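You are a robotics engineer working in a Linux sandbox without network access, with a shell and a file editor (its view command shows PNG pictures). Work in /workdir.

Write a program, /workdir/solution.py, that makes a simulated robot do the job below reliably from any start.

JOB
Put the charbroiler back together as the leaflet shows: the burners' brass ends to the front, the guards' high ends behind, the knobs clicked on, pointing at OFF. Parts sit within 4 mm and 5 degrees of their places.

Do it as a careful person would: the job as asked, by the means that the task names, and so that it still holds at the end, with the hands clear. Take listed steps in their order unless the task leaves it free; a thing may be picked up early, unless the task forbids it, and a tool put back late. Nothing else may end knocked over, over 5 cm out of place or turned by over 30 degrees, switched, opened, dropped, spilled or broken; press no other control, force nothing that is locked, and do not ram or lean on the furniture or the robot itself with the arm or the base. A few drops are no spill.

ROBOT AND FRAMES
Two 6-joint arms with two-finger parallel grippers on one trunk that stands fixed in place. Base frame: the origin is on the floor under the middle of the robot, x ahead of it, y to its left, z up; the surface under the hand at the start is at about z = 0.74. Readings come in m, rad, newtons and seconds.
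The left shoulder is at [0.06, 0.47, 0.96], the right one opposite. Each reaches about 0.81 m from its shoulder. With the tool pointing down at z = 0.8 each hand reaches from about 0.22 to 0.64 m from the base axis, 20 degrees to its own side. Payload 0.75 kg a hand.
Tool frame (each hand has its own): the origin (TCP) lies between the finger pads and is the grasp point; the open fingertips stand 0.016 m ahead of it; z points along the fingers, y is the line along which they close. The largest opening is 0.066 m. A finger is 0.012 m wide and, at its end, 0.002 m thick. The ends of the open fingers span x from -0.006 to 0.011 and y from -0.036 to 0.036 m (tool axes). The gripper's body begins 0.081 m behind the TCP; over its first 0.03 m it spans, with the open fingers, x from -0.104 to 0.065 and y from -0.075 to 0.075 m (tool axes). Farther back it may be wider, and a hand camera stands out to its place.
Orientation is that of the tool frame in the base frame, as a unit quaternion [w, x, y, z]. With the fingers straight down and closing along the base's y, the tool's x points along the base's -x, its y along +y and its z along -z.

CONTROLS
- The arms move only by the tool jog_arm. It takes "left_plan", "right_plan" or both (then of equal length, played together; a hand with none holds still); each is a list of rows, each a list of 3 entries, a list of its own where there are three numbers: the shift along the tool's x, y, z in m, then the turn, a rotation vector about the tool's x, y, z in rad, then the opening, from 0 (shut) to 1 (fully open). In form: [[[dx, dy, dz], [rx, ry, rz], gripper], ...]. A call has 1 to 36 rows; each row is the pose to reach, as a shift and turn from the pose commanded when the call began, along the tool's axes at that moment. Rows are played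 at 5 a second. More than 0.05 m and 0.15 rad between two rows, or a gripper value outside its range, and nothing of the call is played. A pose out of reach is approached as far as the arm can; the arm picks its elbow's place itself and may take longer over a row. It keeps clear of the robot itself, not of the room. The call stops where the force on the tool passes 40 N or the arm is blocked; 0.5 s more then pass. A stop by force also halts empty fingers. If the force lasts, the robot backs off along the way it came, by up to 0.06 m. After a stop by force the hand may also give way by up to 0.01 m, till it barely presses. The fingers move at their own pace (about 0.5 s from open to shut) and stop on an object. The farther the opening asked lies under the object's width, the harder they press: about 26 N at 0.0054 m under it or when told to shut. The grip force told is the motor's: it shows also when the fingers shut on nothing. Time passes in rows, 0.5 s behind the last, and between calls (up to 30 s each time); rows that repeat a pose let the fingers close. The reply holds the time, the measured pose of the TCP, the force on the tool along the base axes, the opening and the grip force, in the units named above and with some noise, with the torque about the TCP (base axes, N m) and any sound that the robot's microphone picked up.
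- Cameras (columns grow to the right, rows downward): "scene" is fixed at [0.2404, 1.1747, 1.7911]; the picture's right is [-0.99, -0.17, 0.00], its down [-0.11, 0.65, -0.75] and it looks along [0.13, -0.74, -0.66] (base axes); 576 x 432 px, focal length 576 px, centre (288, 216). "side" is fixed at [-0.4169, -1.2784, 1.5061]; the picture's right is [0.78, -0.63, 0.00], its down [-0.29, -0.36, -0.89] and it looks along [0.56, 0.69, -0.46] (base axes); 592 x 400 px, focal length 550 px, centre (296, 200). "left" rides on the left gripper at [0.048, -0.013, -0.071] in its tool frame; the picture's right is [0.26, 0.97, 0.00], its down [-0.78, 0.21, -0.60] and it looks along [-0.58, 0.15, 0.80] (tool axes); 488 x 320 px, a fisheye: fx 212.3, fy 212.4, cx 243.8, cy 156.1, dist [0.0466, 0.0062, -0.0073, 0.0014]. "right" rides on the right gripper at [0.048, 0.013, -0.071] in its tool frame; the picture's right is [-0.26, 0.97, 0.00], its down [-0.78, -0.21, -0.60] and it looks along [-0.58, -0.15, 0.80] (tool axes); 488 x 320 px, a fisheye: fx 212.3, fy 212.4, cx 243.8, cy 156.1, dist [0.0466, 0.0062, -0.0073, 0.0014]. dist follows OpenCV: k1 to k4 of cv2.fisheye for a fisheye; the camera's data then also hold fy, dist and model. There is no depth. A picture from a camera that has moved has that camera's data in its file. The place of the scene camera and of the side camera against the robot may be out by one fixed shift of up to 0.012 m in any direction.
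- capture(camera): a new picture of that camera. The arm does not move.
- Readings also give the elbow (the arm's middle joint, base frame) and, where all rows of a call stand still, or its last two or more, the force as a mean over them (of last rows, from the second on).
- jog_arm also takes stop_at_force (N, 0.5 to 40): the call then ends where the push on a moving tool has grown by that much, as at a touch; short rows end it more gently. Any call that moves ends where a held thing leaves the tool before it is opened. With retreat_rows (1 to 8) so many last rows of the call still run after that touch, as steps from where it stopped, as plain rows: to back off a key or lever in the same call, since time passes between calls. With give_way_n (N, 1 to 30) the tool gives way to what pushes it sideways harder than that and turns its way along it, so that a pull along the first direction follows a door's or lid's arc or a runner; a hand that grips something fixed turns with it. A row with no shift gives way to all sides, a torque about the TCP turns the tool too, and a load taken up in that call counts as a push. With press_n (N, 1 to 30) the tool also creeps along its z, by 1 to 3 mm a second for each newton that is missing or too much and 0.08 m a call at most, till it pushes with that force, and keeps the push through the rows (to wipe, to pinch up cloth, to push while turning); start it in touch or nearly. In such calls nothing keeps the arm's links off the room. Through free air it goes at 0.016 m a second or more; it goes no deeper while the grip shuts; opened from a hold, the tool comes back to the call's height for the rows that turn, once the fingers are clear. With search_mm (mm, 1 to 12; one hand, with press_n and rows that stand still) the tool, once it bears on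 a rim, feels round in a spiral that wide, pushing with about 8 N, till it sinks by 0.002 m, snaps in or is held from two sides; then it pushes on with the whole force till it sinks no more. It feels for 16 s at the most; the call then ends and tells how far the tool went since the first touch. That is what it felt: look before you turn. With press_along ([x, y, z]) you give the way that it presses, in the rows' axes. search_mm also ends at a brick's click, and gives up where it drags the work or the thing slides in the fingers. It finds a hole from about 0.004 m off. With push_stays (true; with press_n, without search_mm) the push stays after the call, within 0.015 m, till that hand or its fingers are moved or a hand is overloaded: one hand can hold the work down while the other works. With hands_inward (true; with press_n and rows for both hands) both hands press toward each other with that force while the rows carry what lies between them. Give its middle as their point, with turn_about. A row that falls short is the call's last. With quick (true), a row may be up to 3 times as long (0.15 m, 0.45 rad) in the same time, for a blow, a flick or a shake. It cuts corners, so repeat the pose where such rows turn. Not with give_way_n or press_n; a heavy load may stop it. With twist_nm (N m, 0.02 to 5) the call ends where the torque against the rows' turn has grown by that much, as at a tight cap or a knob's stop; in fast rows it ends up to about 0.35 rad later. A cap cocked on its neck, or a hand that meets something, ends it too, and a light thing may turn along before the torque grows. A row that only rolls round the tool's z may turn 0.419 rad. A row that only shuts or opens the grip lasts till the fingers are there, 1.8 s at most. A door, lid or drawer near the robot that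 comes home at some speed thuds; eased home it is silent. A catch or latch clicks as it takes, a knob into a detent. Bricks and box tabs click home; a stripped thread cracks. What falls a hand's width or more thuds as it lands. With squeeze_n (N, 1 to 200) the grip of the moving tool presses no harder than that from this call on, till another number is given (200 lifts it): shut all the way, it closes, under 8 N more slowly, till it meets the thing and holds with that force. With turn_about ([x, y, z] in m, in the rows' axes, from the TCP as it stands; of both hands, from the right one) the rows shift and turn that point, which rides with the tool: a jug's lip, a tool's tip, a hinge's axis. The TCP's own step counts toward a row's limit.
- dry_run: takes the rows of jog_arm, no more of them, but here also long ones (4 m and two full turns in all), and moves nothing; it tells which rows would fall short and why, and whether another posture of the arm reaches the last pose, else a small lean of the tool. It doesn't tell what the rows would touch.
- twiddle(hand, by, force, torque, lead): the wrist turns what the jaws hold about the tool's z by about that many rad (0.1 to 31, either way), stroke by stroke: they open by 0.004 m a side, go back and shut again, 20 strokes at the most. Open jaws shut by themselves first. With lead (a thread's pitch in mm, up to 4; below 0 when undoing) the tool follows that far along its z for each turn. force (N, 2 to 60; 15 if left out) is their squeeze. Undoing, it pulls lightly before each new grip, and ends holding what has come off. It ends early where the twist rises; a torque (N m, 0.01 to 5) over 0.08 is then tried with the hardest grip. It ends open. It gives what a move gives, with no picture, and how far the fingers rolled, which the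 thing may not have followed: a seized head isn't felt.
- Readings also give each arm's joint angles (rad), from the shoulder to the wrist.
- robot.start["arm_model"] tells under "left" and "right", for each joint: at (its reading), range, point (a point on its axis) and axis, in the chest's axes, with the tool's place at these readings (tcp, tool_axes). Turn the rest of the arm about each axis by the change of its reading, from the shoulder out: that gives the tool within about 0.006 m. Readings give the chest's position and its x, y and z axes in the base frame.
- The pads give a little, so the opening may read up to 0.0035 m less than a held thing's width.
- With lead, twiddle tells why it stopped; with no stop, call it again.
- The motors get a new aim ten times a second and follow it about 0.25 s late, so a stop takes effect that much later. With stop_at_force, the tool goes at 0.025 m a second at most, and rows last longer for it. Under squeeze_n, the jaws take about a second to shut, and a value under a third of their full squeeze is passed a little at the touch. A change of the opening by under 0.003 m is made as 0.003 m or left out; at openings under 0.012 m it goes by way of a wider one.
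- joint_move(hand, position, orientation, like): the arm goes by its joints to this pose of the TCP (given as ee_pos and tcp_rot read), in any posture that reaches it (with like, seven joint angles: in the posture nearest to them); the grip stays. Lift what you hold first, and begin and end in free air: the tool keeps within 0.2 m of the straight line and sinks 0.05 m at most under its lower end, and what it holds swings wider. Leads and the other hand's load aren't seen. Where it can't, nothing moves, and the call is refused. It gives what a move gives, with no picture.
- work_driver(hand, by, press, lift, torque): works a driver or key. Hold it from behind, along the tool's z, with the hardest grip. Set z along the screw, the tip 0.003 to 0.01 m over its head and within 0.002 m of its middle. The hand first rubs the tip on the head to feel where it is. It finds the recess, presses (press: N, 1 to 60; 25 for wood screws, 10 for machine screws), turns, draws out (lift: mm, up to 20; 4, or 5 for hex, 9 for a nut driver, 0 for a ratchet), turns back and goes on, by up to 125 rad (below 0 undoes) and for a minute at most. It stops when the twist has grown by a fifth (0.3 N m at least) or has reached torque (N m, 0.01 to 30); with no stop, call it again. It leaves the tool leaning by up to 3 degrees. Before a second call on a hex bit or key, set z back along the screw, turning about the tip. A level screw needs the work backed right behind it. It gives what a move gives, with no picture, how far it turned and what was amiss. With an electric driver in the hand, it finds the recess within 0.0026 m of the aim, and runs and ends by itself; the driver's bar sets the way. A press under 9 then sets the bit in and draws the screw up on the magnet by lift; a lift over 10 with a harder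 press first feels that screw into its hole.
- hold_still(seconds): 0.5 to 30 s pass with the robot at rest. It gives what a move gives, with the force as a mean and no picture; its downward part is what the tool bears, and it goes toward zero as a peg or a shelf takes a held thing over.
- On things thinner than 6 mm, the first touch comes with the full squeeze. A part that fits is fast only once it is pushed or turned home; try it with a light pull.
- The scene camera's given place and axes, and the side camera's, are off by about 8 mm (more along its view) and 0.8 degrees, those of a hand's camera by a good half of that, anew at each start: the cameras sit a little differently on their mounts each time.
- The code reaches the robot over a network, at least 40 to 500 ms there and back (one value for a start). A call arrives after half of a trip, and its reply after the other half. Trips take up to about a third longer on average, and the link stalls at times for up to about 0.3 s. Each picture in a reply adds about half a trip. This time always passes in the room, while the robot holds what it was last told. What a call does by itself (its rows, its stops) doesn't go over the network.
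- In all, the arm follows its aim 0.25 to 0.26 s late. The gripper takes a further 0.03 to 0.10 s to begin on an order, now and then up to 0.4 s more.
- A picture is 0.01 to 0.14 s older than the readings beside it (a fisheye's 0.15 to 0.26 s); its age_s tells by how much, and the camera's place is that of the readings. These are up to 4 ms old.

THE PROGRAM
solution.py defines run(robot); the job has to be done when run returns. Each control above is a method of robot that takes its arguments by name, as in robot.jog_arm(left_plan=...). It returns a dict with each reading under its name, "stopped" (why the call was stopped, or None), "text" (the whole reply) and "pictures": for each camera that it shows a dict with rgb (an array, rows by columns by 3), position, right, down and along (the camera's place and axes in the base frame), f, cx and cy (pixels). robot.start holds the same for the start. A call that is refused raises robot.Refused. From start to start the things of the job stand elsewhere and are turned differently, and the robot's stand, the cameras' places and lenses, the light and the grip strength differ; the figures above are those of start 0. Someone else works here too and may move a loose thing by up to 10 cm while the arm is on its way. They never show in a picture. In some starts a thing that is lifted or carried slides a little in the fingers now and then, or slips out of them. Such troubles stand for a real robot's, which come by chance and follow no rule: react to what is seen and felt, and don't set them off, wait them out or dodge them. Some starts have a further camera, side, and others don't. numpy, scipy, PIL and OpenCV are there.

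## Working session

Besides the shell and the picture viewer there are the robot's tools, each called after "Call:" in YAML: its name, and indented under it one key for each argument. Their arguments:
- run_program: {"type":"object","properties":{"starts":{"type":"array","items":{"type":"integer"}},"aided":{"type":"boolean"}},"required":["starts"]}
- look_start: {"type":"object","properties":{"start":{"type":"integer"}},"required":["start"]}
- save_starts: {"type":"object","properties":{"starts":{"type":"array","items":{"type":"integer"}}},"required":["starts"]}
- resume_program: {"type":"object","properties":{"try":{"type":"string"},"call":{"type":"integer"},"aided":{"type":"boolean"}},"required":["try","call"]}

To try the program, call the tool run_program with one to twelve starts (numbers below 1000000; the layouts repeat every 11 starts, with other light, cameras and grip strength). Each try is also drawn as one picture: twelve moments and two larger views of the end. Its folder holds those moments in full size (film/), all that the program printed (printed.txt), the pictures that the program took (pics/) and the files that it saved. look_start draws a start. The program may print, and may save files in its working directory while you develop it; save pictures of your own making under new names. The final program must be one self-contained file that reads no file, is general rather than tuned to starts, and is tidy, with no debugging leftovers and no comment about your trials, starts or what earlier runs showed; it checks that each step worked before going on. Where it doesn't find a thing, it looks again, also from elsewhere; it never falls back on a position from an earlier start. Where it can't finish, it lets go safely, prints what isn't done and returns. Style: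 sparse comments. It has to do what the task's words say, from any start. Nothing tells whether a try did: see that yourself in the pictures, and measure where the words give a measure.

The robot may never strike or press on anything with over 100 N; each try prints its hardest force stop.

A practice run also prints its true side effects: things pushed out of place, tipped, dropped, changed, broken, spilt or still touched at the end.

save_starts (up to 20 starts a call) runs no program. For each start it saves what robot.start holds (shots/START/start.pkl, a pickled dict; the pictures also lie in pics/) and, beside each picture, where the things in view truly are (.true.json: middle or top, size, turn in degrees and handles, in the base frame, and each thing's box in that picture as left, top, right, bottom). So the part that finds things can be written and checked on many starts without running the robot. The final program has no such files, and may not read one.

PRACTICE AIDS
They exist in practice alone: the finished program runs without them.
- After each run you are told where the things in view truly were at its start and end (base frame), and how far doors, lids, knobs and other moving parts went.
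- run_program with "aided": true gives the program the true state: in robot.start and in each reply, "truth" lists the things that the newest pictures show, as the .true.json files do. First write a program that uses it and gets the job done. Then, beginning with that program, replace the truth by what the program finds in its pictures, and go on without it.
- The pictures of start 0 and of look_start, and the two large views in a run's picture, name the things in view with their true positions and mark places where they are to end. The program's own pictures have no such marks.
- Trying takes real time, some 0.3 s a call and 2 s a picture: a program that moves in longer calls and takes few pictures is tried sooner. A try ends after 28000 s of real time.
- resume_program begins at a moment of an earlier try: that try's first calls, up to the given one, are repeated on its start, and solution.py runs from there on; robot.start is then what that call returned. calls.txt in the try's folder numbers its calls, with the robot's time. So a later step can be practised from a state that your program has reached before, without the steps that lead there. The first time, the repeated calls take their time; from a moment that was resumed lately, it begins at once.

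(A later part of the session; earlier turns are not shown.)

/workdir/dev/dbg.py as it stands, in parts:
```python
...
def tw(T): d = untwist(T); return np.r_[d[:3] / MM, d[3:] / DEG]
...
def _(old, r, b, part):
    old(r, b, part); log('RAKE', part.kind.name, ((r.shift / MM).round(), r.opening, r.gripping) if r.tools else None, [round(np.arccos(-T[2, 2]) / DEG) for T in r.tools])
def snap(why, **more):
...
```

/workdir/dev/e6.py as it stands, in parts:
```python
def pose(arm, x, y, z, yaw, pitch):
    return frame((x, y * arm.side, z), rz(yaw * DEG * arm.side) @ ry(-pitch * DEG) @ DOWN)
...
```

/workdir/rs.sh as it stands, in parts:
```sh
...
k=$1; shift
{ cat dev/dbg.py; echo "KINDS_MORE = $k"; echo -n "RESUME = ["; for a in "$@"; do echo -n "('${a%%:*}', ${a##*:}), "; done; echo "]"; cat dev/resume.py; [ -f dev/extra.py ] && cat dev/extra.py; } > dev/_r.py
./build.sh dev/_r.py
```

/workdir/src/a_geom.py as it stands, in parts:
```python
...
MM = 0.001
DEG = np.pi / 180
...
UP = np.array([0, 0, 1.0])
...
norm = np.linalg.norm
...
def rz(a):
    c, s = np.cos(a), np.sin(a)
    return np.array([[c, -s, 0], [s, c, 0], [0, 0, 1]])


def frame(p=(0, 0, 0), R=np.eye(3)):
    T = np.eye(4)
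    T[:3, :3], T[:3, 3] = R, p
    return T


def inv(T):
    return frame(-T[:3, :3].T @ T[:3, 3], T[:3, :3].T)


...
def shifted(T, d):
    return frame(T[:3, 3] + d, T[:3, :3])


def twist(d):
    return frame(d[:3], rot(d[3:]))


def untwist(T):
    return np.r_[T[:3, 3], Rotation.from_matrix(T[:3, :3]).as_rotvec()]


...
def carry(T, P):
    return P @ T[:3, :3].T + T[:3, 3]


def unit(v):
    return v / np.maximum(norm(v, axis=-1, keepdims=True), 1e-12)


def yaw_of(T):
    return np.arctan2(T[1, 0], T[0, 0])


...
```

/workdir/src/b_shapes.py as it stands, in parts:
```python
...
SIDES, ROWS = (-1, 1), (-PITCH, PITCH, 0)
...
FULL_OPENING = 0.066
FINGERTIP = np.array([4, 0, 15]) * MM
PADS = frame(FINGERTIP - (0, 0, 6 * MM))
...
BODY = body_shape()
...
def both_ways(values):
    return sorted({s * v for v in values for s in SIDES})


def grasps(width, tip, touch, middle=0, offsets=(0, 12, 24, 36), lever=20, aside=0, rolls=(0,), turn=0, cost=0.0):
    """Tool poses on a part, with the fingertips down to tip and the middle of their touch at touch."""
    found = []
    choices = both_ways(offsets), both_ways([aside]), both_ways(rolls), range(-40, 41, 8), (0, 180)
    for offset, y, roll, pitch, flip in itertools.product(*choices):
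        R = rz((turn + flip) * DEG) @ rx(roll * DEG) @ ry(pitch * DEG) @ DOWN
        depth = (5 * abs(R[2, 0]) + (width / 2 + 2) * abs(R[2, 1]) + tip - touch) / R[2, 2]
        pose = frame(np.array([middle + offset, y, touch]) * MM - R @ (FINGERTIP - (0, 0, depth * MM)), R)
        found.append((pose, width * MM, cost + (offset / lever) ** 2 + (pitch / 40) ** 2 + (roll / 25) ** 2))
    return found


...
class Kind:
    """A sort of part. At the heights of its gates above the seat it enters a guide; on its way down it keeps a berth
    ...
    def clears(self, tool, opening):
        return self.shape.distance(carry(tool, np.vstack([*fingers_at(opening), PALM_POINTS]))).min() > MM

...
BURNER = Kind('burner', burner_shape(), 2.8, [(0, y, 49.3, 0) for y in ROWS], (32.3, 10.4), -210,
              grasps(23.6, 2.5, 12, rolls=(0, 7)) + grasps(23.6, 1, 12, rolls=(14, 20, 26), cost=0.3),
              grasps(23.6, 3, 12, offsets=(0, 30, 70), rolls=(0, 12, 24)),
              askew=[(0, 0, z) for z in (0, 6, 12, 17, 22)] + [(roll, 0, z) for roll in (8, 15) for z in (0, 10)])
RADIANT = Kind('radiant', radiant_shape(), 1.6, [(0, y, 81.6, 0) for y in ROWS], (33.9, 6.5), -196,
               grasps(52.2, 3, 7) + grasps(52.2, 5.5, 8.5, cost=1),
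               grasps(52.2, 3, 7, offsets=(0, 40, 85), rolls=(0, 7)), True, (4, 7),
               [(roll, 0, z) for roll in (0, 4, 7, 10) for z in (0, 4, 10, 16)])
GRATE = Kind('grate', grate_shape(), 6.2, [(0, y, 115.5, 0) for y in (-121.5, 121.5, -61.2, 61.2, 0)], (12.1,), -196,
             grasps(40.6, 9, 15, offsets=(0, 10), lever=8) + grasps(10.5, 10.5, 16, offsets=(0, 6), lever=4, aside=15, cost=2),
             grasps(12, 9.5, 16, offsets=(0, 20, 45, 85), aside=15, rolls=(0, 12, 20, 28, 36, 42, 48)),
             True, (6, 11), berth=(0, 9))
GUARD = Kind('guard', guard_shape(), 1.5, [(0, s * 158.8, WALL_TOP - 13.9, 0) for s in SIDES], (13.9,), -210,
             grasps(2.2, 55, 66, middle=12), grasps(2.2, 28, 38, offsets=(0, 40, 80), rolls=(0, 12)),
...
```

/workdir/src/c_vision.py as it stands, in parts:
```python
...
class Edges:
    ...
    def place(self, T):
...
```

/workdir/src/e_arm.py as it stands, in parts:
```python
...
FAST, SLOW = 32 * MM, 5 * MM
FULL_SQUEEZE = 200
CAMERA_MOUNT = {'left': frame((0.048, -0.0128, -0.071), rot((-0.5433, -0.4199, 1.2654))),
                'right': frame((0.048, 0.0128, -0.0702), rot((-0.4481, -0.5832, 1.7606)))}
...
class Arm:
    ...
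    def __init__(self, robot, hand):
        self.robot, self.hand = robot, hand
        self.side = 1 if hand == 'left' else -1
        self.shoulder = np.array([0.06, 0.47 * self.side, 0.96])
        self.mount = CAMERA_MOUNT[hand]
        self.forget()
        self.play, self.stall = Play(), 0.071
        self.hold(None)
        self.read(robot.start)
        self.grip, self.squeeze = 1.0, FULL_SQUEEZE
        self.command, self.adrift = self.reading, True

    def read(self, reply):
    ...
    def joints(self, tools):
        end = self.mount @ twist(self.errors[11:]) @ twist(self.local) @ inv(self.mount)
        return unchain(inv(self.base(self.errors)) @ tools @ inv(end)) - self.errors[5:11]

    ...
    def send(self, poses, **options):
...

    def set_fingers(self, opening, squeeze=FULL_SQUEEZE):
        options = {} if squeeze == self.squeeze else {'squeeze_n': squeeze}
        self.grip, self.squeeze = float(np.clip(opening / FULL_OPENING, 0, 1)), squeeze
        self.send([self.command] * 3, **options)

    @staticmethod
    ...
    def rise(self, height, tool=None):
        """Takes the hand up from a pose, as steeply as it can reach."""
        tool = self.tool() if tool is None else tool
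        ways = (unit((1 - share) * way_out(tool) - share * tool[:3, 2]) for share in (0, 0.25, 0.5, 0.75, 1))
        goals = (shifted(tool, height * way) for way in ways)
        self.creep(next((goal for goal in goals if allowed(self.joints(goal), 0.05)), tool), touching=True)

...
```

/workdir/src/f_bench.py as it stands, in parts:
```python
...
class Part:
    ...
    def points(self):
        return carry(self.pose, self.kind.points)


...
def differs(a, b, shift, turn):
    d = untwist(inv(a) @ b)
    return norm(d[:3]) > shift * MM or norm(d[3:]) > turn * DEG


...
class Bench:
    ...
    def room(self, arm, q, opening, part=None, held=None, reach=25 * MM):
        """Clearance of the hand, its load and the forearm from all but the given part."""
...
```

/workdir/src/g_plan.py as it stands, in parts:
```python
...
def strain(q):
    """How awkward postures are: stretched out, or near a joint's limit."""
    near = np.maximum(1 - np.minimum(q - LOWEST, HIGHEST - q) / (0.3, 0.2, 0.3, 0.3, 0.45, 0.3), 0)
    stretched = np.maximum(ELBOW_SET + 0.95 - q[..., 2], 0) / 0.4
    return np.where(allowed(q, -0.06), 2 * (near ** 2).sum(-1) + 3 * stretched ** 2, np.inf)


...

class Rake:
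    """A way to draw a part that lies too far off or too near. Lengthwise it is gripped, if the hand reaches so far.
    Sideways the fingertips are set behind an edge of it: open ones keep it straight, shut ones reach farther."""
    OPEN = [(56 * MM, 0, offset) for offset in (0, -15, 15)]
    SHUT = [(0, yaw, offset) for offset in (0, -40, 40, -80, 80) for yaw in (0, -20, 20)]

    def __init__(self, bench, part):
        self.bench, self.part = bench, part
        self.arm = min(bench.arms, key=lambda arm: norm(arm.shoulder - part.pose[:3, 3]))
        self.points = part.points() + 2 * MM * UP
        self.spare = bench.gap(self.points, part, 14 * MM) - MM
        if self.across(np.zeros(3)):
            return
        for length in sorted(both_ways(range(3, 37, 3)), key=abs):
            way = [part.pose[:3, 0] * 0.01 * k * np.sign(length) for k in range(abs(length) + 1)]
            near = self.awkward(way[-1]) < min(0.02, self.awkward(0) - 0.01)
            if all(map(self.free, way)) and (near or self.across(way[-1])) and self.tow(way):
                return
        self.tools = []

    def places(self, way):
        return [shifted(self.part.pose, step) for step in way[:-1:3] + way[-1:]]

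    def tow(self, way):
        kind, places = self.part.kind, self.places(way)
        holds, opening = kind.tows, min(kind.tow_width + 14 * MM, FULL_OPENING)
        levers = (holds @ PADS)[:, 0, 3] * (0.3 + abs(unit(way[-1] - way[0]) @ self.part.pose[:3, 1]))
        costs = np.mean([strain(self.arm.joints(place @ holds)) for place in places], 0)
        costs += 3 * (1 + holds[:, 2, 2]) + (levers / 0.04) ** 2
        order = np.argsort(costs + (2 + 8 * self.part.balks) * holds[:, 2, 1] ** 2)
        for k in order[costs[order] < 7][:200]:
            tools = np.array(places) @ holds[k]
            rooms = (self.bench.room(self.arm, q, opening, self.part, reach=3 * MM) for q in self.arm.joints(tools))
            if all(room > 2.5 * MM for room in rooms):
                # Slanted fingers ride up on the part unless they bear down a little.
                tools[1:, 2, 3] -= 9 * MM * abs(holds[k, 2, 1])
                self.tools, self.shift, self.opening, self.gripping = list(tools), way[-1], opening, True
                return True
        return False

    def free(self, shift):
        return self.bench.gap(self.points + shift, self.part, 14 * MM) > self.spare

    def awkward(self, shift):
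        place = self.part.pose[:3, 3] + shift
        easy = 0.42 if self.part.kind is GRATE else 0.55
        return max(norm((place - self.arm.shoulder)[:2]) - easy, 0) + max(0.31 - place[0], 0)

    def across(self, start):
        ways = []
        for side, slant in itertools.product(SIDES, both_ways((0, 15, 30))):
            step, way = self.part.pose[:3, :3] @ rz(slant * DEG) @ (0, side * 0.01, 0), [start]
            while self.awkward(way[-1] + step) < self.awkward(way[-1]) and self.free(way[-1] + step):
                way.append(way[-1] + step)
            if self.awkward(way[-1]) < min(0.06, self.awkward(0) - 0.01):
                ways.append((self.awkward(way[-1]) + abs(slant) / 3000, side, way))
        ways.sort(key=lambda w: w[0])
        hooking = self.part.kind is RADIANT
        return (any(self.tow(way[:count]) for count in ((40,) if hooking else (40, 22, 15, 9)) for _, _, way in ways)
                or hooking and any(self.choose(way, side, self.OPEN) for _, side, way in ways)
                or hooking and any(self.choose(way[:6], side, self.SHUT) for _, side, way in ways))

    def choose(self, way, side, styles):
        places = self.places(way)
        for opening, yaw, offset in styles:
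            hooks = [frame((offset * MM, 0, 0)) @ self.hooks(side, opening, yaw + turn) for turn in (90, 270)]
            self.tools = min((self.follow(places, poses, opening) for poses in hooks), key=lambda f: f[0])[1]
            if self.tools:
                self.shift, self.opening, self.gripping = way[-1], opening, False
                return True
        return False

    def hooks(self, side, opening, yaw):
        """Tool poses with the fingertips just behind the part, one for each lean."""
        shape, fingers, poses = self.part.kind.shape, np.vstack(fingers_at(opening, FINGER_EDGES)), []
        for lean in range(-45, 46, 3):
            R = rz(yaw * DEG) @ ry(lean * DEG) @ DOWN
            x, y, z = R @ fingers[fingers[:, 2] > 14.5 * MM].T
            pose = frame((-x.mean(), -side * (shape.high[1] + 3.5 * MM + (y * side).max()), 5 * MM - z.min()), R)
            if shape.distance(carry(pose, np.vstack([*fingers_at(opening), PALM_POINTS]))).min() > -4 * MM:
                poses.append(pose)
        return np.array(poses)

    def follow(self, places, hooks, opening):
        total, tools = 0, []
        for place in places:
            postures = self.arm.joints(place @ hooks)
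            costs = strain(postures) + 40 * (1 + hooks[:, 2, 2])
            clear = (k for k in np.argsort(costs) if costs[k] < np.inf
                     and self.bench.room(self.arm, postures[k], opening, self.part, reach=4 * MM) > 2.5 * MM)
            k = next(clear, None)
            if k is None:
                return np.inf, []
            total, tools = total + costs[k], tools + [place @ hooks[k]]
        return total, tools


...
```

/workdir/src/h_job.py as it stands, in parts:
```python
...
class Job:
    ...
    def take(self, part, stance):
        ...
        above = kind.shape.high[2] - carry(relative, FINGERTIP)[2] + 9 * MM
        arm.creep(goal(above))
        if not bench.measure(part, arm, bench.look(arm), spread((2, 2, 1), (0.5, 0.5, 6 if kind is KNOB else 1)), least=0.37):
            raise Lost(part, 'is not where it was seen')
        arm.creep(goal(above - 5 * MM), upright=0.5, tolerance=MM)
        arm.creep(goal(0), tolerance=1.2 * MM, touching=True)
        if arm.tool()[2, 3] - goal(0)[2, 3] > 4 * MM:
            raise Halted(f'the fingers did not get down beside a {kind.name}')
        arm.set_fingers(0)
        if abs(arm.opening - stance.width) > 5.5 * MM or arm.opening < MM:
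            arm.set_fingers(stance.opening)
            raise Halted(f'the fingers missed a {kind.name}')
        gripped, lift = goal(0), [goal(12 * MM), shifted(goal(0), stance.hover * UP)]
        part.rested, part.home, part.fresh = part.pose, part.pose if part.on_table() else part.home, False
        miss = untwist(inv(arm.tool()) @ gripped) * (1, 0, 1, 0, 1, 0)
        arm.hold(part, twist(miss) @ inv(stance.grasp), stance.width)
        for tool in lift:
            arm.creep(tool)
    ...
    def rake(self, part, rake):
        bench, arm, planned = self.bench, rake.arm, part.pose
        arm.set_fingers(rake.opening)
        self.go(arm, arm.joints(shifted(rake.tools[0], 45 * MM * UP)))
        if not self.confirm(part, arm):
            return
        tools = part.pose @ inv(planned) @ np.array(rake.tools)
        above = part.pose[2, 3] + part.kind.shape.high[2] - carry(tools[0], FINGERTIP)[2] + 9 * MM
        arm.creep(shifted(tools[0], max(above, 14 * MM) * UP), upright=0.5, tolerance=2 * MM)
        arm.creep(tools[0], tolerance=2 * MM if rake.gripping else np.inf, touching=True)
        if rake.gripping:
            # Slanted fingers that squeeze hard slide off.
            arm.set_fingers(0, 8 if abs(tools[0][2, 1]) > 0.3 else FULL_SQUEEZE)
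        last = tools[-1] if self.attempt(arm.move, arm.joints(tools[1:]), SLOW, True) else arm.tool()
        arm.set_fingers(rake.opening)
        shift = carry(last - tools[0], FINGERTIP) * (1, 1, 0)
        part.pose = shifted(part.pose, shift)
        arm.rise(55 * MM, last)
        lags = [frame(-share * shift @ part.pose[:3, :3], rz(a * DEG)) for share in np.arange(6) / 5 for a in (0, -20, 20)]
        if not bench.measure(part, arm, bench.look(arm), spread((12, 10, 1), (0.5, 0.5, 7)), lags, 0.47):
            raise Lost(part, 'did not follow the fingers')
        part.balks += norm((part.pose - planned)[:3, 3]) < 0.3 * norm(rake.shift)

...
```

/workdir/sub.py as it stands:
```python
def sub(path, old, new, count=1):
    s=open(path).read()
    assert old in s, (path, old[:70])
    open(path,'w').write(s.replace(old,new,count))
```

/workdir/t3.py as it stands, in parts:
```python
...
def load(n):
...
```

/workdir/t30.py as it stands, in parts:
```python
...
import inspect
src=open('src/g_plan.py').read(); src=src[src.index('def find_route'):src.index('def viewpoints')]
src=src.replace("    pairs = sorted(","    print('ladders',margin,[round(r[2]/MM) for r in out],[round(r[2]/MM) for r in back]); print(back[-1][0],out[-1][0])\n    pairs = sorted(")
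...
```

```bash
cd /workdir && cat src/f_bench.py; cat t18.py
```

```text
# ---------------------------------------------------------------- what is known of the bench

class Part:
    def __init__(self, kind, pose, level=True):
        self.kind, self.pose, self.level = kind, pose, level
        self.home = pose if self.on_table() else None
        self.rested, self.seat, self.spoilt, self.balks, self.fresh = pose, None, [], 0, False

    def on_table(self):
        return self.level and self.pose[2, 3] < TABLE + 0.01

    def points(self):
        return carry(self.pose, self.kind.points)


class View:
    def __init__(self, pic, arm):
        self.pic, self.camera, self.cov = pic, arm.camera(), arm.camera_cov()


def levelled(T, z):
    return flat(T[0, 3], T[1, 3], yaw_of(T), z)


def differs(a, b, shift, turn):
    d = untwist(inv(a) @ b)
    return norm(d[:3]) > shift * MM or norm(d[3:]) > turn * DEG


def stand_gap(P):
    out = np.abs(P) - STAND
    return (norm(np.maximum(out, 0), axis=1) + np.minimum(out.max(1), 0)).min()


class Bench:
    SLIPS = [(0, 0), (1, -3), (1, 3)], [(0, swing) for swing in both_ways((8, 13, 19))] + [(-5, 0), (5, 0), (10, 0)]

    def __init__(self, robot):
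        self.robot = robot
        self.arms = [Arm(robot, hand) for hand in HANDS]
        self.body, self.parts = None, []
        self.far, self.wide = dict.fromkeys(SIDES, 0.75), 0.85

    def solids(self, skip=None):
        return [(BODY, self.body)] + [(part.kind.shape, part.pose) for part in self.parts if part is not skip]

    def gap(self, P, skip=None, reach=30 * MM):
        """Least distance of points from the body and the parts, up to reach."""
        least, low, high = reach, P.min(0), P.max(0)
        for shape, pose in self.solids(skip):
            corners = carry(pose, shape.corners)
            if (corners.min(0) < high + least).all() and (corners.max(0) > low - least).all():
                Q = carry(inv(pose), P)
                Q = Q[((Q > shape.low - abs(least)) & (Q < shape.high + abs(least))).all(1)]
                if len(Q):
                    least = min(least, shape.distance(Q).min())
        return least

    def bounds(self, P):
        """Least distance of points from the table, the robot's stand and what stands behind the parts."""
        height, across = P[:, 2] - TABLE, carry(inv(self.body), P)[:, 1]
        far = np.select([across > OUTER, across < -OUTER], [self.far[1], self.far[-1]], 1.0)
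        behind = 0.87 * (far + 0.014 + 0.55 * height - P[:, 0])
        return min(height.min(), behind.min(), (self.wide - np.abs(P[:, 1])).min(), stand_gap(P))

    def set_bounds(self):
        """The hands stay over the part of the table that the parts have shown to be free."""
        P = np.vstack([part.points() for part in self.parts] + [carry(self.body, BODY.corners) - (0.05, 0, 0)])
        self.far = {s: P[s * (P[:, 1] - self.body[1, 3]) > 0, 0].max() for s in SIDES}
        self.wide = max(0.8, np.abs(P[:, 1]).max() + 0.02)

    def fallen(self, part):
        """Where a part would come to bear if it went straight down."""
        P, drop = part.points(), 0
        while min(self.gap(P - drop * UP, part), P[:, 2].min() - drop - TABLE) > 3 * MM:
            drop += 2 * MM
        return shifted(part.pose, -(drop + 2 * MM) * UP)

    def room(self, arm, q, opening, part=None, held=None, reach=25 * MM):
        """Clearance of the hand, its load and the forearm from all but the given part."""
        tool, fingers = arm.tool(q), np.vstack(fingers_at(opening))
        groups = [(carry(tool, fingers), 0), (carry(tool, PALM_POINTS), 3 * MM), (arm.forearm(q), 50 * MM)]
        if held is not None:
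            groups.append((carry(tool @ held, part.kind.points), 0))
        # The robot guards its stand by the pose that it is told, not by the true one.
        least = min(reach, stand_gap(carry(chain(q)[0], np.vstack([fingers, PALM_POINTS])) + arm.shoulder) - 20 * MM)
        for P, padding in groups:
            least = min(least, self.bounds(P) - padding)
            if least > 0:
                least = self.gap(P, part, least + padding) - padding
        return least

    # single pictures

    def capture(self, camera):
        return Picture(self.robot.capture(camera=camera)['pictures'][camera])

    def fit(self, view, shape, pose, cov, skip=None, **options):
        into = inv(view.camera)
        A = adjoint(inv(into @ pose))
        others = [(s, into @ T) for s, T in self.solids(skip) if s is not shape or shape is not BODY]
        return Fit(view.pic, shape, into @ pose, cov + A @ view.cov @ A.T, others, **options)

    def sight(self, arm, fit, pose, freedom=np.zeros((6, 6))):
        """Calibrates an arm from a thing whose pose is known but for some freedom."""
        A = adjoint(inv(fit.pose))
        info = fit.info @ np.linalg.inv(np.eye(6) + freedom @ fit.info)
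        arm.calibrate(pose @ inv(fit.pose), A.T @ info @ A)

    def hide_fingers(self, pic, arm):
        for P in fingers_at(arm.opening):
            pic.hide(carry(inv(arm.mount), P), 3)

    def look(self, arm):
        pic = self.capture(arm.hand)
        self.hide_fingers(pic, arm)
        if arm.part:
            self.measure_load(arm, pic)
        fit = self.fit(View(pic, arm), BODY, self.body, np.zeros((6, 6)), tries=1500, runs=1)
        if fit.count > 80 and fit.support > 0.33:
            self.sight(arm, fit, self.body)
            if arm.part:
                arm.part.pose = arm.tool() @ arm.held
        return View(pic, arm)

    def measure_load(self, arm, pic):
        """Finds how the part lies in the fingers, between which it can sink and swing, and a burner roll.
        The first look settles where along its length it is held. A guard is seen edge on, which shows none of this."""
        part, edge_on, rolling = arm.part, arm.part.kind is GUARD, arm.part.kind is BURNER
        last, A = arm.slip() * (0, rolling, 1, rolling, 1, 0), adjoint(inv(arm.held) @ arm.pivot)
        first = arm.held is arm.taken
        along, roll = 2.2 if first and part.kind is TROUGH else 0.8, 2 if rolling else 0.6
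        loose = A @ spread((along, 0.4, 2), (roll, 3, 0.3)) @ A.T
        firm = A @ (spread(0.2, 0.12) if edge_on else spread((along, 0.4, 0.8), (roll, 0.8, 0.3))) @ A.T
        others = [(shape, inv(arm.camera()) @ T) for shape, T in self.solids(part)]
        fits = []
        for changes in [[(0, 0)]] if edge_on else self.SLIPS:
            for sink, swing in changes:
                held = arm.slipped(last + (0, 0, sink * MM, 0, swing * DEG, 0))
                fits.append(Fit(pic, part.kind.shape, inv(arm.mount) @ held, loose if fits else firm, others, tries=1500, runs=1))
                fits[-1].merit -= np.hypot(sink, swing) / 4 + 2.5 * (len(fits) > 1)
            fit = max(fits, key=lambda f: f.merit)
            if fit.support > max(0.85 * arm.load_support, 0.3):
                break
        arm.load_support = fit.support
        if fit.support > 0.25:
            arm.held = arm.mount @ fit.pose
            arm.taken = arm.slipped(arm.slip() * (first, 0, 0, 0, 0, 0))
            part.pose = arm.tool() @ arm.held

    def measure_across(self, arm, view):
        """Finds how a part has slipped in one hand, from a picture that the other hand takes from the side."""
        part, A = arm.part, adjoint(inv(arm.held) @ arm.pivot)
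        for P in (*fingers_at(arm.opening), PALM_POINTS):
            view.pic.hide(carry(inv(view.camera) @ arm.tool(), P), 2)
        fit = self.fit(view, part.kind.shape, part.pose, A @ spread((5, 0.6, 7), (0.5, 5, 0.3)) @ A.T, part, tries=6000, runs=4)
        if fit.support > 0.4 and fit.count > 60:
            arm.held = inv(arm.tool()) @ view.camera @ fit.pose
            arm.held = arm.taken = arm.slipped(arm.slip() * (1, 0, 1, 0, 1, 0))
            part.pose = arm.tool() @ arm.held

    def measure(self, part, arm, view, doubt, variants=(np.eye(4),), least=0.4, bias=1.5):
        """Finds a resting part near where it is thought to be; False if it is not there."""
        fits = [self.fit(view, part.kind.shape, part.pose @ T, doubt, part) for T in variants]
        fits[0].merit += bias
        fit = max(fits, key=lambda f: f.merit)
        if fit.support < least or fit.count < 40:
            return False
        if part.level:
            height = part.pose[2, 3]
            self.sight(arm, fit, levelled(view.camera @ fit.pose, height), spread((100, 100, 0.7), (0.3, 0.3, 50)))
            part.pose = levelled(arm.camera() @ fit.pose, height)
        else:
            part.pose = view.camera @ fit.pose
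        return True

    # the first survey

    def guess_body(self):
        """Poses of the body as the fixed cameras show it, likeliest first."""
        found = []
        for camera in ('scene', 'side'):
            if camera in self.robot.start['pictures']:
                pic = self.capture(camera)
                overhead = Overhead([(pic, pic.pose)], (0.1, 0.95), (-0.55, 0.55), 3 * MM)
                for _, T in overhead.find(BODY, np.arange(-12, 13, 3) * DEG, 8):
                    fit = Fit(pic, BODY, inv(pic.pose) @ T, spread((7, 7, 15), (1, 1, 2.5)), tries=2000, runs=1)
                    found.append((fit.support, levelled(pic.pose @ fit.pose, TABLE)))
        return [T for _, T in sorted(found, key=lambda f: -f[0])]

    def find_mount(self, arm, pics):
        """The camera's place on the hand, from the outline of the open fingers."""
        A, nominal = adjoint(arm.mount), inv(arm.mount)
        fits = [Fit(pic, OPEN_FINGERS, nominal, A @ spread((3, 3, 5.5), 0.35) @ A.T, backlit=True) for pic in pics]
        arm.mount = inv(max(fits, key=lambda f: f.support).pose)

    def agreement(self, arm, shots):
        """Calibrates an arm anew from pictures of the body, and tells how well they then agree with it."""
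        arm.forget()
        fits = []
        for arm.q, pic in shots:
            known = bool(arm.sights)
            fits.append(self.fit(View(pic, arm), BODY, self.body, np.zeros((6, 6)), tries=4000 if known else 20000, runs=3))
            if fits[-1].count > (100 if known else 400) and fits[-1].support > 0.37:
                self.sight(arm, fits[-1], self.body)
            arm.local = np.zeros(6)
        return np.average([f.support for f in fits], weights=[(f.count + 1) ** 0.5 for f in fits]) * (len(arm.sights) >= 3)

    def adopt(self, arm, shots, body):
        """Calibrates an arm from its first pictures; False if they do not show the body at the given pose.
        The first picture can lead it astray, so several are tried as the first."""
        self.body, now = body, arm.q
        orders = [shots[k:4] + shots[:k] + shots[4:] for k in range(4)]
        score = self.agreement(arm, max(orders, key=lambda order: self.agreement(arm, order)))
        arm.q = now
        return score > 0.4

    def recentre(self):
        """The fixed cameras place the body only roughly. Shifts it so that the shoulders stand where they should."""
        shift = np.r_[-np.mean([arm.errors[:2] for arm in self.arms], 0), 0]
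        self.body = shifted(self.body, shift)
        for arm in self.arms:
            arm.errors[:3] += shift
            arm.sights = [(q, shifted(camera, shift), weight) for q, camera, weight in arm.sights]

    def views_of(self, arm, shots):
        now, views = arm.q, []
        for arm.q, pic in shots:
            views.append(View(pic, arm))
        arm.q = now
        return views

    @staticmethod
    def best_views(points, views, count):
        def seen(view):
            uv = view.pic.project(carry(inv(view.camera), points))
            shown = view.pic.shows(uv)
            return shown.mean() ** 2 * np.ptp(uv, axis=0).max() if shown.mean() > 0.4 else 0

        return [view for view in sorted(views, key=seen)[-count:] if seen(view)]

    def support(self, part, views, doubt):
        """How well pictures show a part at about its pose, and the pose that they show."""
        fits = [(view, self.fit(view, part.kind.shape, part.pose, doubt, part, tries=600, runs=1))
                for view in self.best_views(part.points(), views, 4)]
        fits = [(view, fit) for view, fit in fits if fit.count]
        if not fits:
            return 0, part.pose
        moves = np.median([untwist(inv(part.pose) @ view.camera @ fit.pose) for view, fit in fits], axis=0)
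        return np.mean([fit.support for _, fit in fits]), part.pose @ twist(moves)

    def missing(self, kind):
        return len(kind.seats) - sum(part.kind is kind for part in self.parts)

    def search_table(self, views, x=(0.12, 0.92), y=(-0.92, 0.88)):
        """Adds the parts that are not accounted for, as far as pictures show them on the table."""
        views = [copy.deepcopy(view) for view in views]
        for view in views:
            for P in BODY_BLOCKS:
                view.pic.hide(carry(inv(view.camera) @ self.body, P), 2)
        overhead = Overhead([(view.pic, view.camera) for view in views], x, y, 2.5 * MM)
        overhead.keep_to_table()
        table = overhead.open
        for kind, least in ((BURNER, 1.0), (GRATE, 0.6), (RADIANT, 0.55), (KNOB, 0.65), (TROUGH, 0.35), (GUARD, 0.35)):
            if not self.missing(kind):
                continue
            overhead.open = table.copy()
            for part in self.parts:
                overhead.blank(part.points())
            rated, doubt = [], spread((8, 3, 0.5), (0.3, 0.3, 25 if kind is KNOB else 2))
            for score, T in overhead.find(kind.shape, kind.yaws, 2 * self.missing(kind) + 4):
                support, T = self.support(Part(kind, T), views, doubt) if score > least else (0, T)
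                if support > 0.48:
                    rated.append((support + score / 2, Part(kind, levelled(T, TABLE))))
            for _, part in sorted(rated, key=lambda r: -r[0]):
                P = part.points()
                if self.missing(kind) and BODY.distance(carry(inv(self.body), P)).min() > -2 * MM and stand_gap(P) > -12 * MM:
                    self.admit(part, views)

    def admit(self, part, views):
        """Adds a part on the table unless another lies there; one that the pictures no longer show has been pushed away."""
        outline = lambda p: cv2.convexHull((p.points()[:, :2] / MM).astype(np.float32))
        share = lambda a, b: cv2.intersectConvexConvex(a, b)[0] / min(cv2.contourArea(a), cv2.contourArea(b))
        rivals = [other for other in self.parts if other.on_table() and share(outline(part), outline(other)) > 0.06]
        if all(self.support(other, views, spread(0.5, 0.2))[0] < 0.42 for other in rivals):
            self.parts = [other for other in self.parts if other not in rivals] + [part]

    def search_near(self, views, lost):
        """Adds a lost part if pictures show it near its last place: on the table, or lying on other things."""
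        kind, near = lost.kind, lost.pose[:3, 3]
        window = near[0] + (-0.28, 0.28), near[1] + (-0.28, 0.28)
        twins, rated = [part for part in self.parts if part.kind is kind], []
        seats = [self.body @ seat for seat in kind.seats]
        hunches = [lost.rested, lost.pose] + [seat for seat in seats if norm((seat[:3, 3] - near)[:2]) < 0.04]
        for view in self.best_views(near + skin(-90, 90, -90, 90, 0, 0, 30), views, 3):
            overhead = Overhead([(view.pic, view.camera)], *window, 2.5 * MM)
            for twin in twins:
                overhead.blank(carry(twin.pose, kind.points * (1, 0.6, 1)))
            finds = [T for base in (12, 50, 80, 110, 140) for _, T in overhead.find(kind.shape, kind.yaws, 4, TABLE + base * MM)]
            finds = [T for T in finds if norm((T[:3, 3] - near)[:2]) < 0.15 and -14 * MM < self.gap(carry(T, kind.points)) < 20 * MM]
            rated += [self.try_pose(kind, T, view, views) for T in finds + hunches if T[2, 3] > TABLE + 5 * MM]
        support, pose = max(rated, key=lambda r: r[0], default=(0, None))
        if support < 0.62:
            self.search_table(views, *window)
        if support > 0.48 and self.missing(kind):
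            flat_places = [levelled(pose, TABLE + height * MM) for height in (0, LEDGE)]
            self.parts.append(next((Part(kind, T) for T in flat_places if not differs(pose, T, 4, 3)), Part(kind, pose, False)))

    def try_pose(self, kind, guess, view, views):
        """How well pictures show a part resting near a pose, perhaps tilted, and the pose that they show."""
        doubt = spread((10, 5, 10), (4, 3, 25 if kind is KNOB else 2.5))
        fits = (self.fit(view, kind.shape, guess @ frame(R=ry(a * DEG)), doubt, tries=1500, runs=1) for a in (0, -7, 7))
        fit = max(fits, key=lambda f: f.merit)
        part = Part(kind, view.camera @ fit.pose, level=False)
        support, part.pose = self.support(part, views, spread(1.5, 0.8))
        likely = fit.count > (40 if kind is KNOB else 120) and self.rests(part)
        return likely * (support - abs(part.pose[2, 1]) / 4), part.pose

    def rests(self, part):
        """Whether a part could lie as it is said to: touching something, but not in the place of another thing."""
        P = part.points()
        shared = [np.mean(shape.distance(carry(inv(pose), P)) < 3 * MM) for shape, pose in self.solids()]
        return abs(min(self.gap(P), P[:, 2].min() - TABLE)) < 5 * MM and max(shared) < 0.3
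# kinematic dry run of the whole job: python3 t18.py 2 3 ...
exec(open('t3.py').read().split("if __name__")[0])
V=os.environ.get('V')
def move(a,path,pace=FAST,touching=False):
    a.q=np.array(path[-1]); a.command=chain(a.q)[0]
    if a.part: a.part.pose=a.tool()@a.held
Arm.move=move; Arm.anchor=lambda a:None; Arm.send=lambda a,*x,**k:{'text':'click','stopped':None}
PEND=[0]
def sf(a,w,*x): a.opening=w if w or not PEND[0] else PEND[0]-1*MM; a.grip=w/.066
Arm.set_fingers=sf
def creep(a,goal,*x,**k):
    q=a.joints(goal)
    if not allowed(q,.08): raise Halted('cannot reach')
    if q[1]<a.q[1] and not a.can_lift(a.q): q=a.trimmed(goal,goal[:3,3],1.0)
    move(a,[q])
Arm.creep=creep
Bench.look=lambda b,a:None; Bench.measure_across=lambda *a:None; Bench.measure=lambda *a,**k:True
ot=Job.take
def take(j,part,s):
    PEND[0]=s.width; ot(j,part,s); PEND[0]=0
Job.take=take
Job.press_on=lambda j,s:creep(s.arm,s.pose@inv(s.arm.held))
Job.square_up=lambda *a:None; Arm.wrenched=lambda a:False
viewpoints=lambda b,a,p:[a.q]
ST=dict()
oroute=find_route
FAILS=[]
def find_route(b,a,goal,*x,**k):
    t=time.time()
    try: r=oroute(b,a,goal,*x,**k)
    except Halted:
        print('  NO ROUTE',a.hand,a.part and a.part.kind.name,a.tool()[:3,3],a.tool(goal)[:3,3],'%.1fs'%(time.time()-t)); r=[goal]
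    ST['route'].append(time.time()-t); return r
op=Plan.__init__
def pi(P,b,part,*a,**k):
    t=time.time(); op(P,b,part,*a,**k); ST['plan'].append(time.time()-t)
    if not any(x.part for x in b.arms):
        ST['txt'].append('%s%.0f%s'%(part.kind.name[:2],P.cost,'R' if len(P.steps)>2 else ''))
        if V: print(part.kind.name,'%.2f %.2f'%tuple(part.pose[:2,3]),'cost %.1f %.1fs'%(P.cost,time.time()-t),P.steps[-1].spot.seat if P.steps else None,' | '.join(desc(s) for s in P.steps[:1]+P.steps[-1:]),len(P.steps))
Plan.__init__=pi
ofl=Stance.find_leeway
def fl(s,b):
    ofl(s,b)
    if V and s.spot.seat is not None: print('    leeway',np.round(np.array(s.leeway)/DEG,1))
Stance.find_leeway=fl
ork=Job.rake
def rk(j,part,r): ST['txt'].append('<%.0f%s%s>'%(norm(r.shift)/MM,'T%.0f'%(np.arcsin(abs(r.tools[0][2,1]))/DEG) if r.gripping else 'H%.0f'%(np.arccos(-r.tools[0][2,2])/DEG),'' if r.opening else 's')); ork(j,part,r)
Job.rake=rk
for n in map(int,sys.argv[1:]):
    J=Job.__new__(Job); J.bench=B=load(n); ST.update(route=[],plan=[],txt=[])
    for a in B.arms: move(a,[posture(a,*PARK)]); a.opening=.066
    for kind in KINDS:
        if kind.name not in os.environ.get('K',kind.name) or not J.install(kind):
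            if kind.name in os.environ.get('K',kind.name): ST['txt'].append('FAIL')
            for a in B.arms: a.hold(None); move(a,[posture(a,*PARK)])
            for p in J.loose(kind): p.seat=J.free_seats(kind)[0]; p.pose=B.body@kind.seats[p.seat]
    print(n,' '.join(ST['txt']),'| route %d %.0fs max %.1f plan %.0fs max %.1f'%(len(ST['route']),sum(ST['route']),max(ST['route']),sum(ST['plan']),max(ST['plan'])),flush=True)
```

```bash
cd /workdir && cp -r src src_bak032 && cat > e1.py <<'E'
from sub import sub
s=open('src/g_plan.py').read()
a=s.index('class Rake:'); b=s.index('    def hooks(self, side, opening, yaw):')
new='''class Rake:
    """A way to draw a part that lies too far off or too near. Lengthwise it is gripped, if the hand reaches so far.
    Sideways the fingertips are set behind an edge of it: open ones keep it straight, shut ones reach farther."""
    OPEN = [(56 * MM, 0, offset) for offset in (0, -15, 15)]
    SHUT = [(0, yaw, offset) for offset in (0, -40, 40, -80, 80) for yaw in (0, -20, 20)]

    def __init__(self, bench, part):
        self.bench, self.part, start = bench, part, part.pose
        self.arm = min(bench.arms, key=lambda arm: norm(arm.shoulder - start[:3, 3]))
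        self.spare, self.need = self.gap(start) - MM, self.awkward(start)
        if part.kind is GRATE and (self.need > 0.26 or part.balks % 2) and self.swing() or self.across(start):
            return
        for length in sorted(both_ways(range(3, 37, 3)), key=abs):
            way = [start @ frame((0.01 * k * np.sign(length), 0, 0)) for k in range(abs(length) + 1)]
            near = self.awkward(way[-1]) < min(0.02, self.need - 0.01)
            if all(map(self.free, way)) and (near or self.across(way[-1])) and self.tow(way):
                return
        self.tools = []

    def gap(self, place):
        return self.bench.gap(carry(place, self.part.kind.points) + 2 * MM * UP, self.part, 14 * MM)

    def free(self, place):
        return self.gap(place) > self.spare

    def awkward(self, place):
        easy = 0.42 if self.part.kind is GRATE else 0.55
        return max(norm((place[:3, 3] - self.arm.shoulder)[:2]) - easy, 0) + max(0.31 - place[0, 3], 0)

    def extended(self, start, step, count=60):
        """The places that repeating a step leads through, as long as they are free and ever handier."""
        way = [start]
        while len(way) < count and self.awkward(way[-1] @ step) < self.awkward(way[-1]) and self.free(way[-1] @ step):
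            way.append(way[-1] @ step)
        return way

    def swing(self):
        """Draws one end of a grate round the other by its tab, which holds however far the fingers lean."""
        start = self.part.pose
        for pivot in sorted((frame((s * GRATE_FOOT, 0, 0)) for s in SIDES), key=lambda T: -self.awkward(start @ T)):
            tabs = GRATE_TABS[GRATE_TABS[:, 0, 3] * pivot[0, 3] < 0]
            for side in SIDES:
                way = self.extended(start, pivot @ frame(R=rz(side * 3 * DEG)) @ inv(pivot), 16)
                if self.awkward(way[-1]) < self.need - 0.015 and self.grip(way, tabs, 0, 3 * MM):
                    return True
        return False

    def tow(self, way):
        holds = self.part.kind.tows
        levers = (holds @ PADS)[:, 0, 3] * (0.3 + abs(unit((way[-1] - way[0])[:3, 3]) @ way[0][:3, 1]))
        return self.grip(way, holds, (levers / 0.04) ** 2)

    def grip(self, way, holds, costs, deeper=0):
        places, opening = np.array(way[:-1:3] + way[-1:]), min(self.part.kind.tow_width + 14 * MM, FULL_OPENING)
        costs = costs + np.mean([strain(self.arm.joints(place @ holds)) for place in places], 0) + 3 * (1 + holds[:, 2, 2])
        order = np.argsort(costs + (2 + 8 * self.part.balks) * holds[:, 2, 1] ** 2)
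        for k in order[costs[order] < 7][:200]:
            tools = places @ holds[k]
            rooms = (self.bench.room(self.arm, q, opening, self.part, reach=3 * MM) for q in self.arm.joints(tools))
            if all(room > 2.5 * MM for room in rooms):
                # Slanted fingers ride up on the part unless they bear down a little.
                tools[1:, 2, 3] -= 9 * MM * abs(holds[k, 2, 1])
                tools[:, 2, 3] -= deeper
                self.places, self.tools, self.opening, self.gripping = places, list(tools), opening, True
                return True
        return False

    def across(self, start):
        ways = []
        for side, slant in itertools.product(SIDES, both_ways((0, 15, 30))):
            way = self.extended(start, frame(rz(slant * DEG) @ (0, side * 0.01, 0)))
            if self.awkward(way[-1]) < min(0.06, self.need - 0.01):
                ways.append((self.awkward(way[-1]) + abs(slant) / 3000, side, way))
        ways.sort(key=lambda w: w[0])
        hooking = self.part.kind is RADIANT
        return (any(self.tow(way[:count]) for count in ((40,) if hooking else (40, 22, 15, 9)) for _, _, way in ways)
                or hooking and any(self.choose(way, side, self.OPEN) for _, side, way in ways)
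                or hooking and any(self.choose(way[:6], side, self.SHUT) for _, side, way in ways))

    def choose(self, way, side, styles):
        self.places, self.gripping = np.array(way[:-1:3] + way[-1:]), False
        for self.opening, yaw, offset in styles:
            hooks = [frame((offset * MM, 0, 0)) @ self.hooks(side, self.opening, yaw + turn) for turn in (90, 270)]
            self.tools = min((self.follow(self.places, poses, self.opening) for poses in hooks), key=lambda f: f[0])[1]
            if self.tools:
                return True
        return False

'''
open('src/g_plan.py','w').write(s[:a]+new+s[b:])

sub('src/b_shapes.py','''def grasps(width, tip, touch, middle=0, offsets=(0, 12, 24, 36), lever=20, aside=0, rolls=(0,), turn=0, cost=0.0):''',
'''def grasps(width, tip, touch, middle=0, offsets=(0, 12, 24, 36), lever=20, aside=0, rolls=(0,), lean=40, turn=0, cost=0.0):''')
sub('src/b_shapes.py','range(-40, 41, 8), (0, 180)','range(-lean, lean + 1, 8), (0, 180)')
sub('src/b_shapes.py','rolls=(0, 12, 20, 28, 36, 42, 48))','rolls=(0, 12, 20, 28))')
sub('src/b_shapes.py','''GUARD = Kind(''','''GRATE_FOOT = 116.5 * MM
GRATE_TABS = np.array([pose for pose, _, _ in grasps(11.1, 3, 7, offsets=(116.5,), aside=26.8, lean=56, turn=90)
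                       if GRATE.clears(pose, 26 * MM)])
GUARD = Kind(''')

sub('src/h_job.py','''        tools = part.pose @ inv(planned) @ np.array(rake.tools)
''','''        places, tools = (part.pose @ inv(planned) @ np.array(poses) for poses in (rake.places, rake.tools))
''')
sub('src/h_job.py','''            # Slanted fingers that squeeze hard slide off.
            arm.set_fingers(0, 8 if abs(tools[0][2, 1]) > 0.3 else FULL_SQUEEZE)
''','''            arm.set_fingers(0)
''')
sub('src/h_job.py','''        shift = carry(last - tools[0], FINGERTIP) * (1, 1, 0)
        part.pose = shifted(part.pose, shift)
        arm.rise(55 * MM, last)
        lags = [frame(-share * shift @ part.pose[:3, :3], rz(a * DEG)) for share in np.arange(6) / 5 for a in (0, -20, 20)]
''','''        part.pose = places[norm((tools - last)[:, :3, 3], axis=1).argmin()]
        arm.rise(55 * MM, last)
        back = untwist(inv(part.pose) @ places[0])
        lags = [twist(share * back) @ frame(R=rz(a * DEG)) for share in np.arange(6) / 5 for a in (0, -20, 20)]
''')
sub('src/h_job.py','''< 0.3 * norm(rake.shift)''','''< 0.3 * norm((places[-1] - places[0])[:3, 3])''')
sub('src/e_arm.py','''FULL_SQUEEZE = 200
''','')
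sub('src/e_arm.py','''        self.grip, self.squeeze = 1.0, FULL_SQUEEZE
        self.command, self.adrift = self.reading, True
''','''        self.grip, self.command, self.adrift = 1.0, self.reading, True
''')
sub('src/e_arm.py','''    def set_fingers(self, opening, squeeze=FULL_SQUEEZE):
        options = {} if squeeze == self.squeeze else {'squeeze_n': squeeze}
        self.grip, self.squeeze = float(np.clip(opening / FULL_OPENING, 0, 1)), squeeze
        self.send([self.command] * 3, **options)
''','''    def set_fingers(self, opening):
        self.grip = float(np.clip(opening / FULL_OPENING, 0, 1))
        self.send([self.command] * 3)
''')
sub('dev/dbg.py',"((r.shift / MM).round(), r.opening, r.gripping)","(tw(inv(r.places[0]) @ r.places[-1])[[0, 1, 5]], r.opening, r.gripping, 'roll %.0f' % (np.arcsin(r.tools[0][2, 1]) / DEG))")
sub('t18.py',"norm(r.shift)/MM,'T%.0f'%(np.arcsin(abs(r.tools[0][2,1]))/DEG)","norm((r.places[-1]-r.places[0])[:3,3])/MM,('S%.0f'%(np.arccos(-r.tools[0][2,2])/DEG) if differs(r.places[0],r.places[-1],999,2) else 'T%.0f'%(np.arcsin(abs(r.tools[0][2,1]))/DEG))")
E
PYTHONPATH=. python3 e1.py && grep -n "def twist" -A8 src/a_geom.py && head -12 t3.py && (OMP_NUM_THREADS=1 K=grate python3 t18.py 2 3 4 5 6 7 > /tmp/a.txt & OMP_NUM_THREADS=1 K=grate python3 t18.py 8 9 10 11 12 > /tmp/b.txt; wait; cat /tmp/a.txt /tmp/b.txt)
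```

```text
61:def twist(d):
62-    return frame(d[:3], rot(d[3:]))
63-
64-
65-def untwist(T):
66-    return np.r_[T[:3, 3], Rotation.from_matrix(T[:3, :3]).as_rotvec()]
67-
68-
69-def adjoint(T):
exec(open('off.py').read())
import sys,os
K={k.name:k for k in KINDS}
def load(n):
    st,log=pickle.load(open(surveys()[n]+'/log.pkl','rb')); r=Fake(); r.start=st
    B=Bench(r); B.body,cal,parts=pickle.load(open('view/bench%d.pkl'%n,'rb'))
    for a,c in zip(B.arms,cal): a.mount,a.errors,a.cov=c
    B.parts=[Part(K[k],T) for k,T in parts]
    if n==11: B.parts.append(Part(GRATE,flat(.743,-.365,-70*DEG)))
    for s in SIDES: B.far[s]=max(p.points()[:,0].max() for p in B.parts if (p.pose[1,3]-B.body[1,3])*s>0)
    B.wide=max(.8,max(abs(p.points()[:,1]).max() for p in B.parts)+.02)
    return B
2 gr3 gr7R gr4 grinf <40T0> gr1 grinf <140T0> gr7R gr4 <30T28> <260T28> gr5 | route 27 9s max 1.5 plan 3s max 0.4
no grate can be taken
no grate can be taken
no grate can be taken
no grate can be taken
no grate can be taken
no grate can be taken
no grate can be taken
no grate can be taken
no grate can be taken
no grate can be taken
3 gr3 gr6R gr3 gr0 grinf <130T0> gr4R gr2 <72S32> grinf grinf grinf grinf grinf grinf grinf grinf grinf grinf grinf grinf grinf grinf grinf grinf grinf grinf grinf grinf grinf grinf grinf grinf grinf grinf grinf grinf grinf grinf FAIL | route 22 6s max 1.3 plan 4s max 0.4
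4 gr2 gr9R gr6 gr3 grinf <150T0> gr8 <89S24> grinf <90T0> grinf <180T0> gr5R gr2 | route 25 9s max 1.4 plan 4s max 0.6
5 gr3 gr5R gr2 gr1 grinf <110T0> gr4R gr0 <240T20> gr4R gr2 | route 28 9s max 1.4 plan 3s max 0.5
6 grinf <40T20> gr2 gr6R gr3 gr0 grinf <150T0> gr5R gr2 grinf <90T0> grinf <170T0> gr5R gr2 | route 29 10s max 1.4 plan 9s max 4.8
7 gr2 gr8 gr0 grinf <150T0> gr1 <89S32> grinf <90T0> grinf <170T0> gr2 | route 19 8s max 1.3 plan 2s max 0.4
no grate can be taken
no grate can be taken
no grate can be taken
no grate can be taken
no grate can be taken
no grate can be taken
no grate can be taken
no grate can be taken
no grate can be taken
no grate can be taken
8 gr4 gr6R gr3 gr3 <210T12> gr4R gr1 grinf grinf grinf grinf grinf grinf grinf grinf grinf grinf grinf grinf grinf grinf grinf grinf grinf grinf grinf grinf FAIL | route 20 7s max 1.6 plan 4s max 0.5
9 gr2 gr5R gr2 gr1 grinf <120T0> gr3R gr0 grinf <180T0> gr8R gr2 | route 28 11s max 1.7 plan 4s max 0.5
10 gr8R gr2 gr6R gr3 gr0 grinf <100T0> gr4R gr1 <78S16> grinf <120T0> grinf <260T12> gr8R gr2 | route 31 12s max 1.7 plan 6s max 1.4
11 gr2 gr4 gr0 grinf <150T0> gr1 <60T28> <210T28> grinf <90T0> gr0 | route 19 8s max 1.5 plan 2s max 0.4
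12 gr2 gr7R gr4 grinf gr0 grinf <100T0> gr2 <220T20> gr1 | route 21 8s max 1.4 plan 2s max 0.4
```

```bash
cd /workdir && cat > t52.py <<'E'
exec(open('t3.py').read().split("if __name__")[0])
np.set_printoptions(precision=1,suppress=True,linewidth=200)
def topview(B,extra=(),name=None):
    im=np.full((700,600,3),255,np.uint8); px=lambda P:np.c_[(0.1-P[:,1]+0.1)*700,(0.95-P[:,0])*800].astype(np.int32)
    def draw(P,c): cv2.polylines(im,[cv2.convexHull(px(P))],True,c,1)
    draw(carry(B.body,BODY.corners),(0,0,0))
    for p in B.parts: draw(p.points(),(200,0,0))
    for P,c in extra: draw(P,c)
    return im
ims=[]
for n in (3,8):
    B=load(n)
    g=sorted([p for p in B.parts if p.kind is GRATE],key=lambda p:p.pose[0,3])
    B.parts=[p for p in B.parts if p not in g[:-1] and p.kind not in (BURNER,RADIANT)]
    p=g[-1]; print(n,p.pose[:2,3]/MM,yaw_of(p.pose)/DEG,len(GRATE_TABS),B.far)
    R=Rake(B,p); print('need',R.need,len(R.tools),R.spare); ex=[]
    for pivot in (frame((s*GRATE_FOOT,0,0)) for s in SIDES):
        tabs=GRATE_TABS[GRATE_TABS[:,0,3]*pivot[0,3]<0]
        for side in SIDES:
            way=R.extended(p.pose,pivot@frame(R=rz(side*3*DEG))@inv(pivot),16)
            if len(way)<2: continue
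            print(' pivot',(p.pose@pivot)[:2,3]/MM,len(way),R.awkward(way[-1])*1000)
            ex.append((carry(way[-1],GRATE.points),(0,0,255)))
            places=np.array(way[:-1:3]+way[-1:])
            for h in tabs:
                q=R.arm.joints(places@h); st=strain(q)
                if np.isfinite(st[0]): print('   lean %.0f'%(np.arcsin(h[2,0])/DEG),st,np.array([B.room(R.arm,x,.026,p,reach=.01) for x in q])/MM,q[0])
    ims.append(topview(B,ex))
cv2.imwrite('view/a.png',np.hstack(ims))
E
python3 t52.py
```

```text
3 [ 747.7 -235.6] 91.9320847895171 44 {-1: np.float64(0.7805928027310258), 1: np.float64(0.7426881345086909)}
need 0.3065523278136118 5 0.013000000000000001
 pivot [ 751.6 -352. ] 5 282.65093643986734
 pivot [ 743.8 -119.1] 13 248.76352687888763
   lean -40 [1.2 1.  0.5 0.1 0. ] [ 3.6  3.6  3.6  3.6 -7.7] [ 0.2  1.   1.1 -0.3  0.4  0.4]
   lean -32 [1.7 0.2 0.2 0.  0. ] [3.7 3.7 3.7 3.7 3.7] [ 0.2  1.1  0.9 -0.1  0.7  0.2]
   lean 40 [1.9 1.2 0.5 0.1 0. ] [ 3.1  3.1  3.1  3.1 -9.2] [ 0.2  1.   1.1 -0.3  0.4 -2.7]
8 [ 780.2 -320.3] 98.83362090749081 44 {-1: np.float64(0.8273635544169236), 1: np.float64(0.743621551355889)}
need 0.31556705879722674 0 0.013000000000000001
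 pivot [ 798.1 -435.4] 16 232.24853840496968
   lean -40 [4.8 inf inf inf 1.4 0.5] [-6.2  3.6  3.6  3.6  3.6  3.6] [ 0.4  1.2  0.7 -0.3  0.5  0.5]
   lean 40 [3.8 inf inf inf 1.4 0.5] [-4.8  3.1  3.1  3.1  3.1  3.1] [ 0.4  1.2  0.8 -0.4  0.5 -2.6]
 pivot [ 762.3 -205.2] 16 236.14409794702112
   lean -40 [1.9 inf inf 1.3 0.5 0. ] [-0.1  0.4  3.6  3.6  3.6  3.6] [ 0.   1.1  0.9  0.2  0.4 -0.2]
   lean -32 [5.  0.6 0.8 0.8 0.4 0.1] [0.5 0.9 3.7 3.7 3.7 3.7] [ 0.   1.2  0.7  0.1  0.7 -0.2]
```

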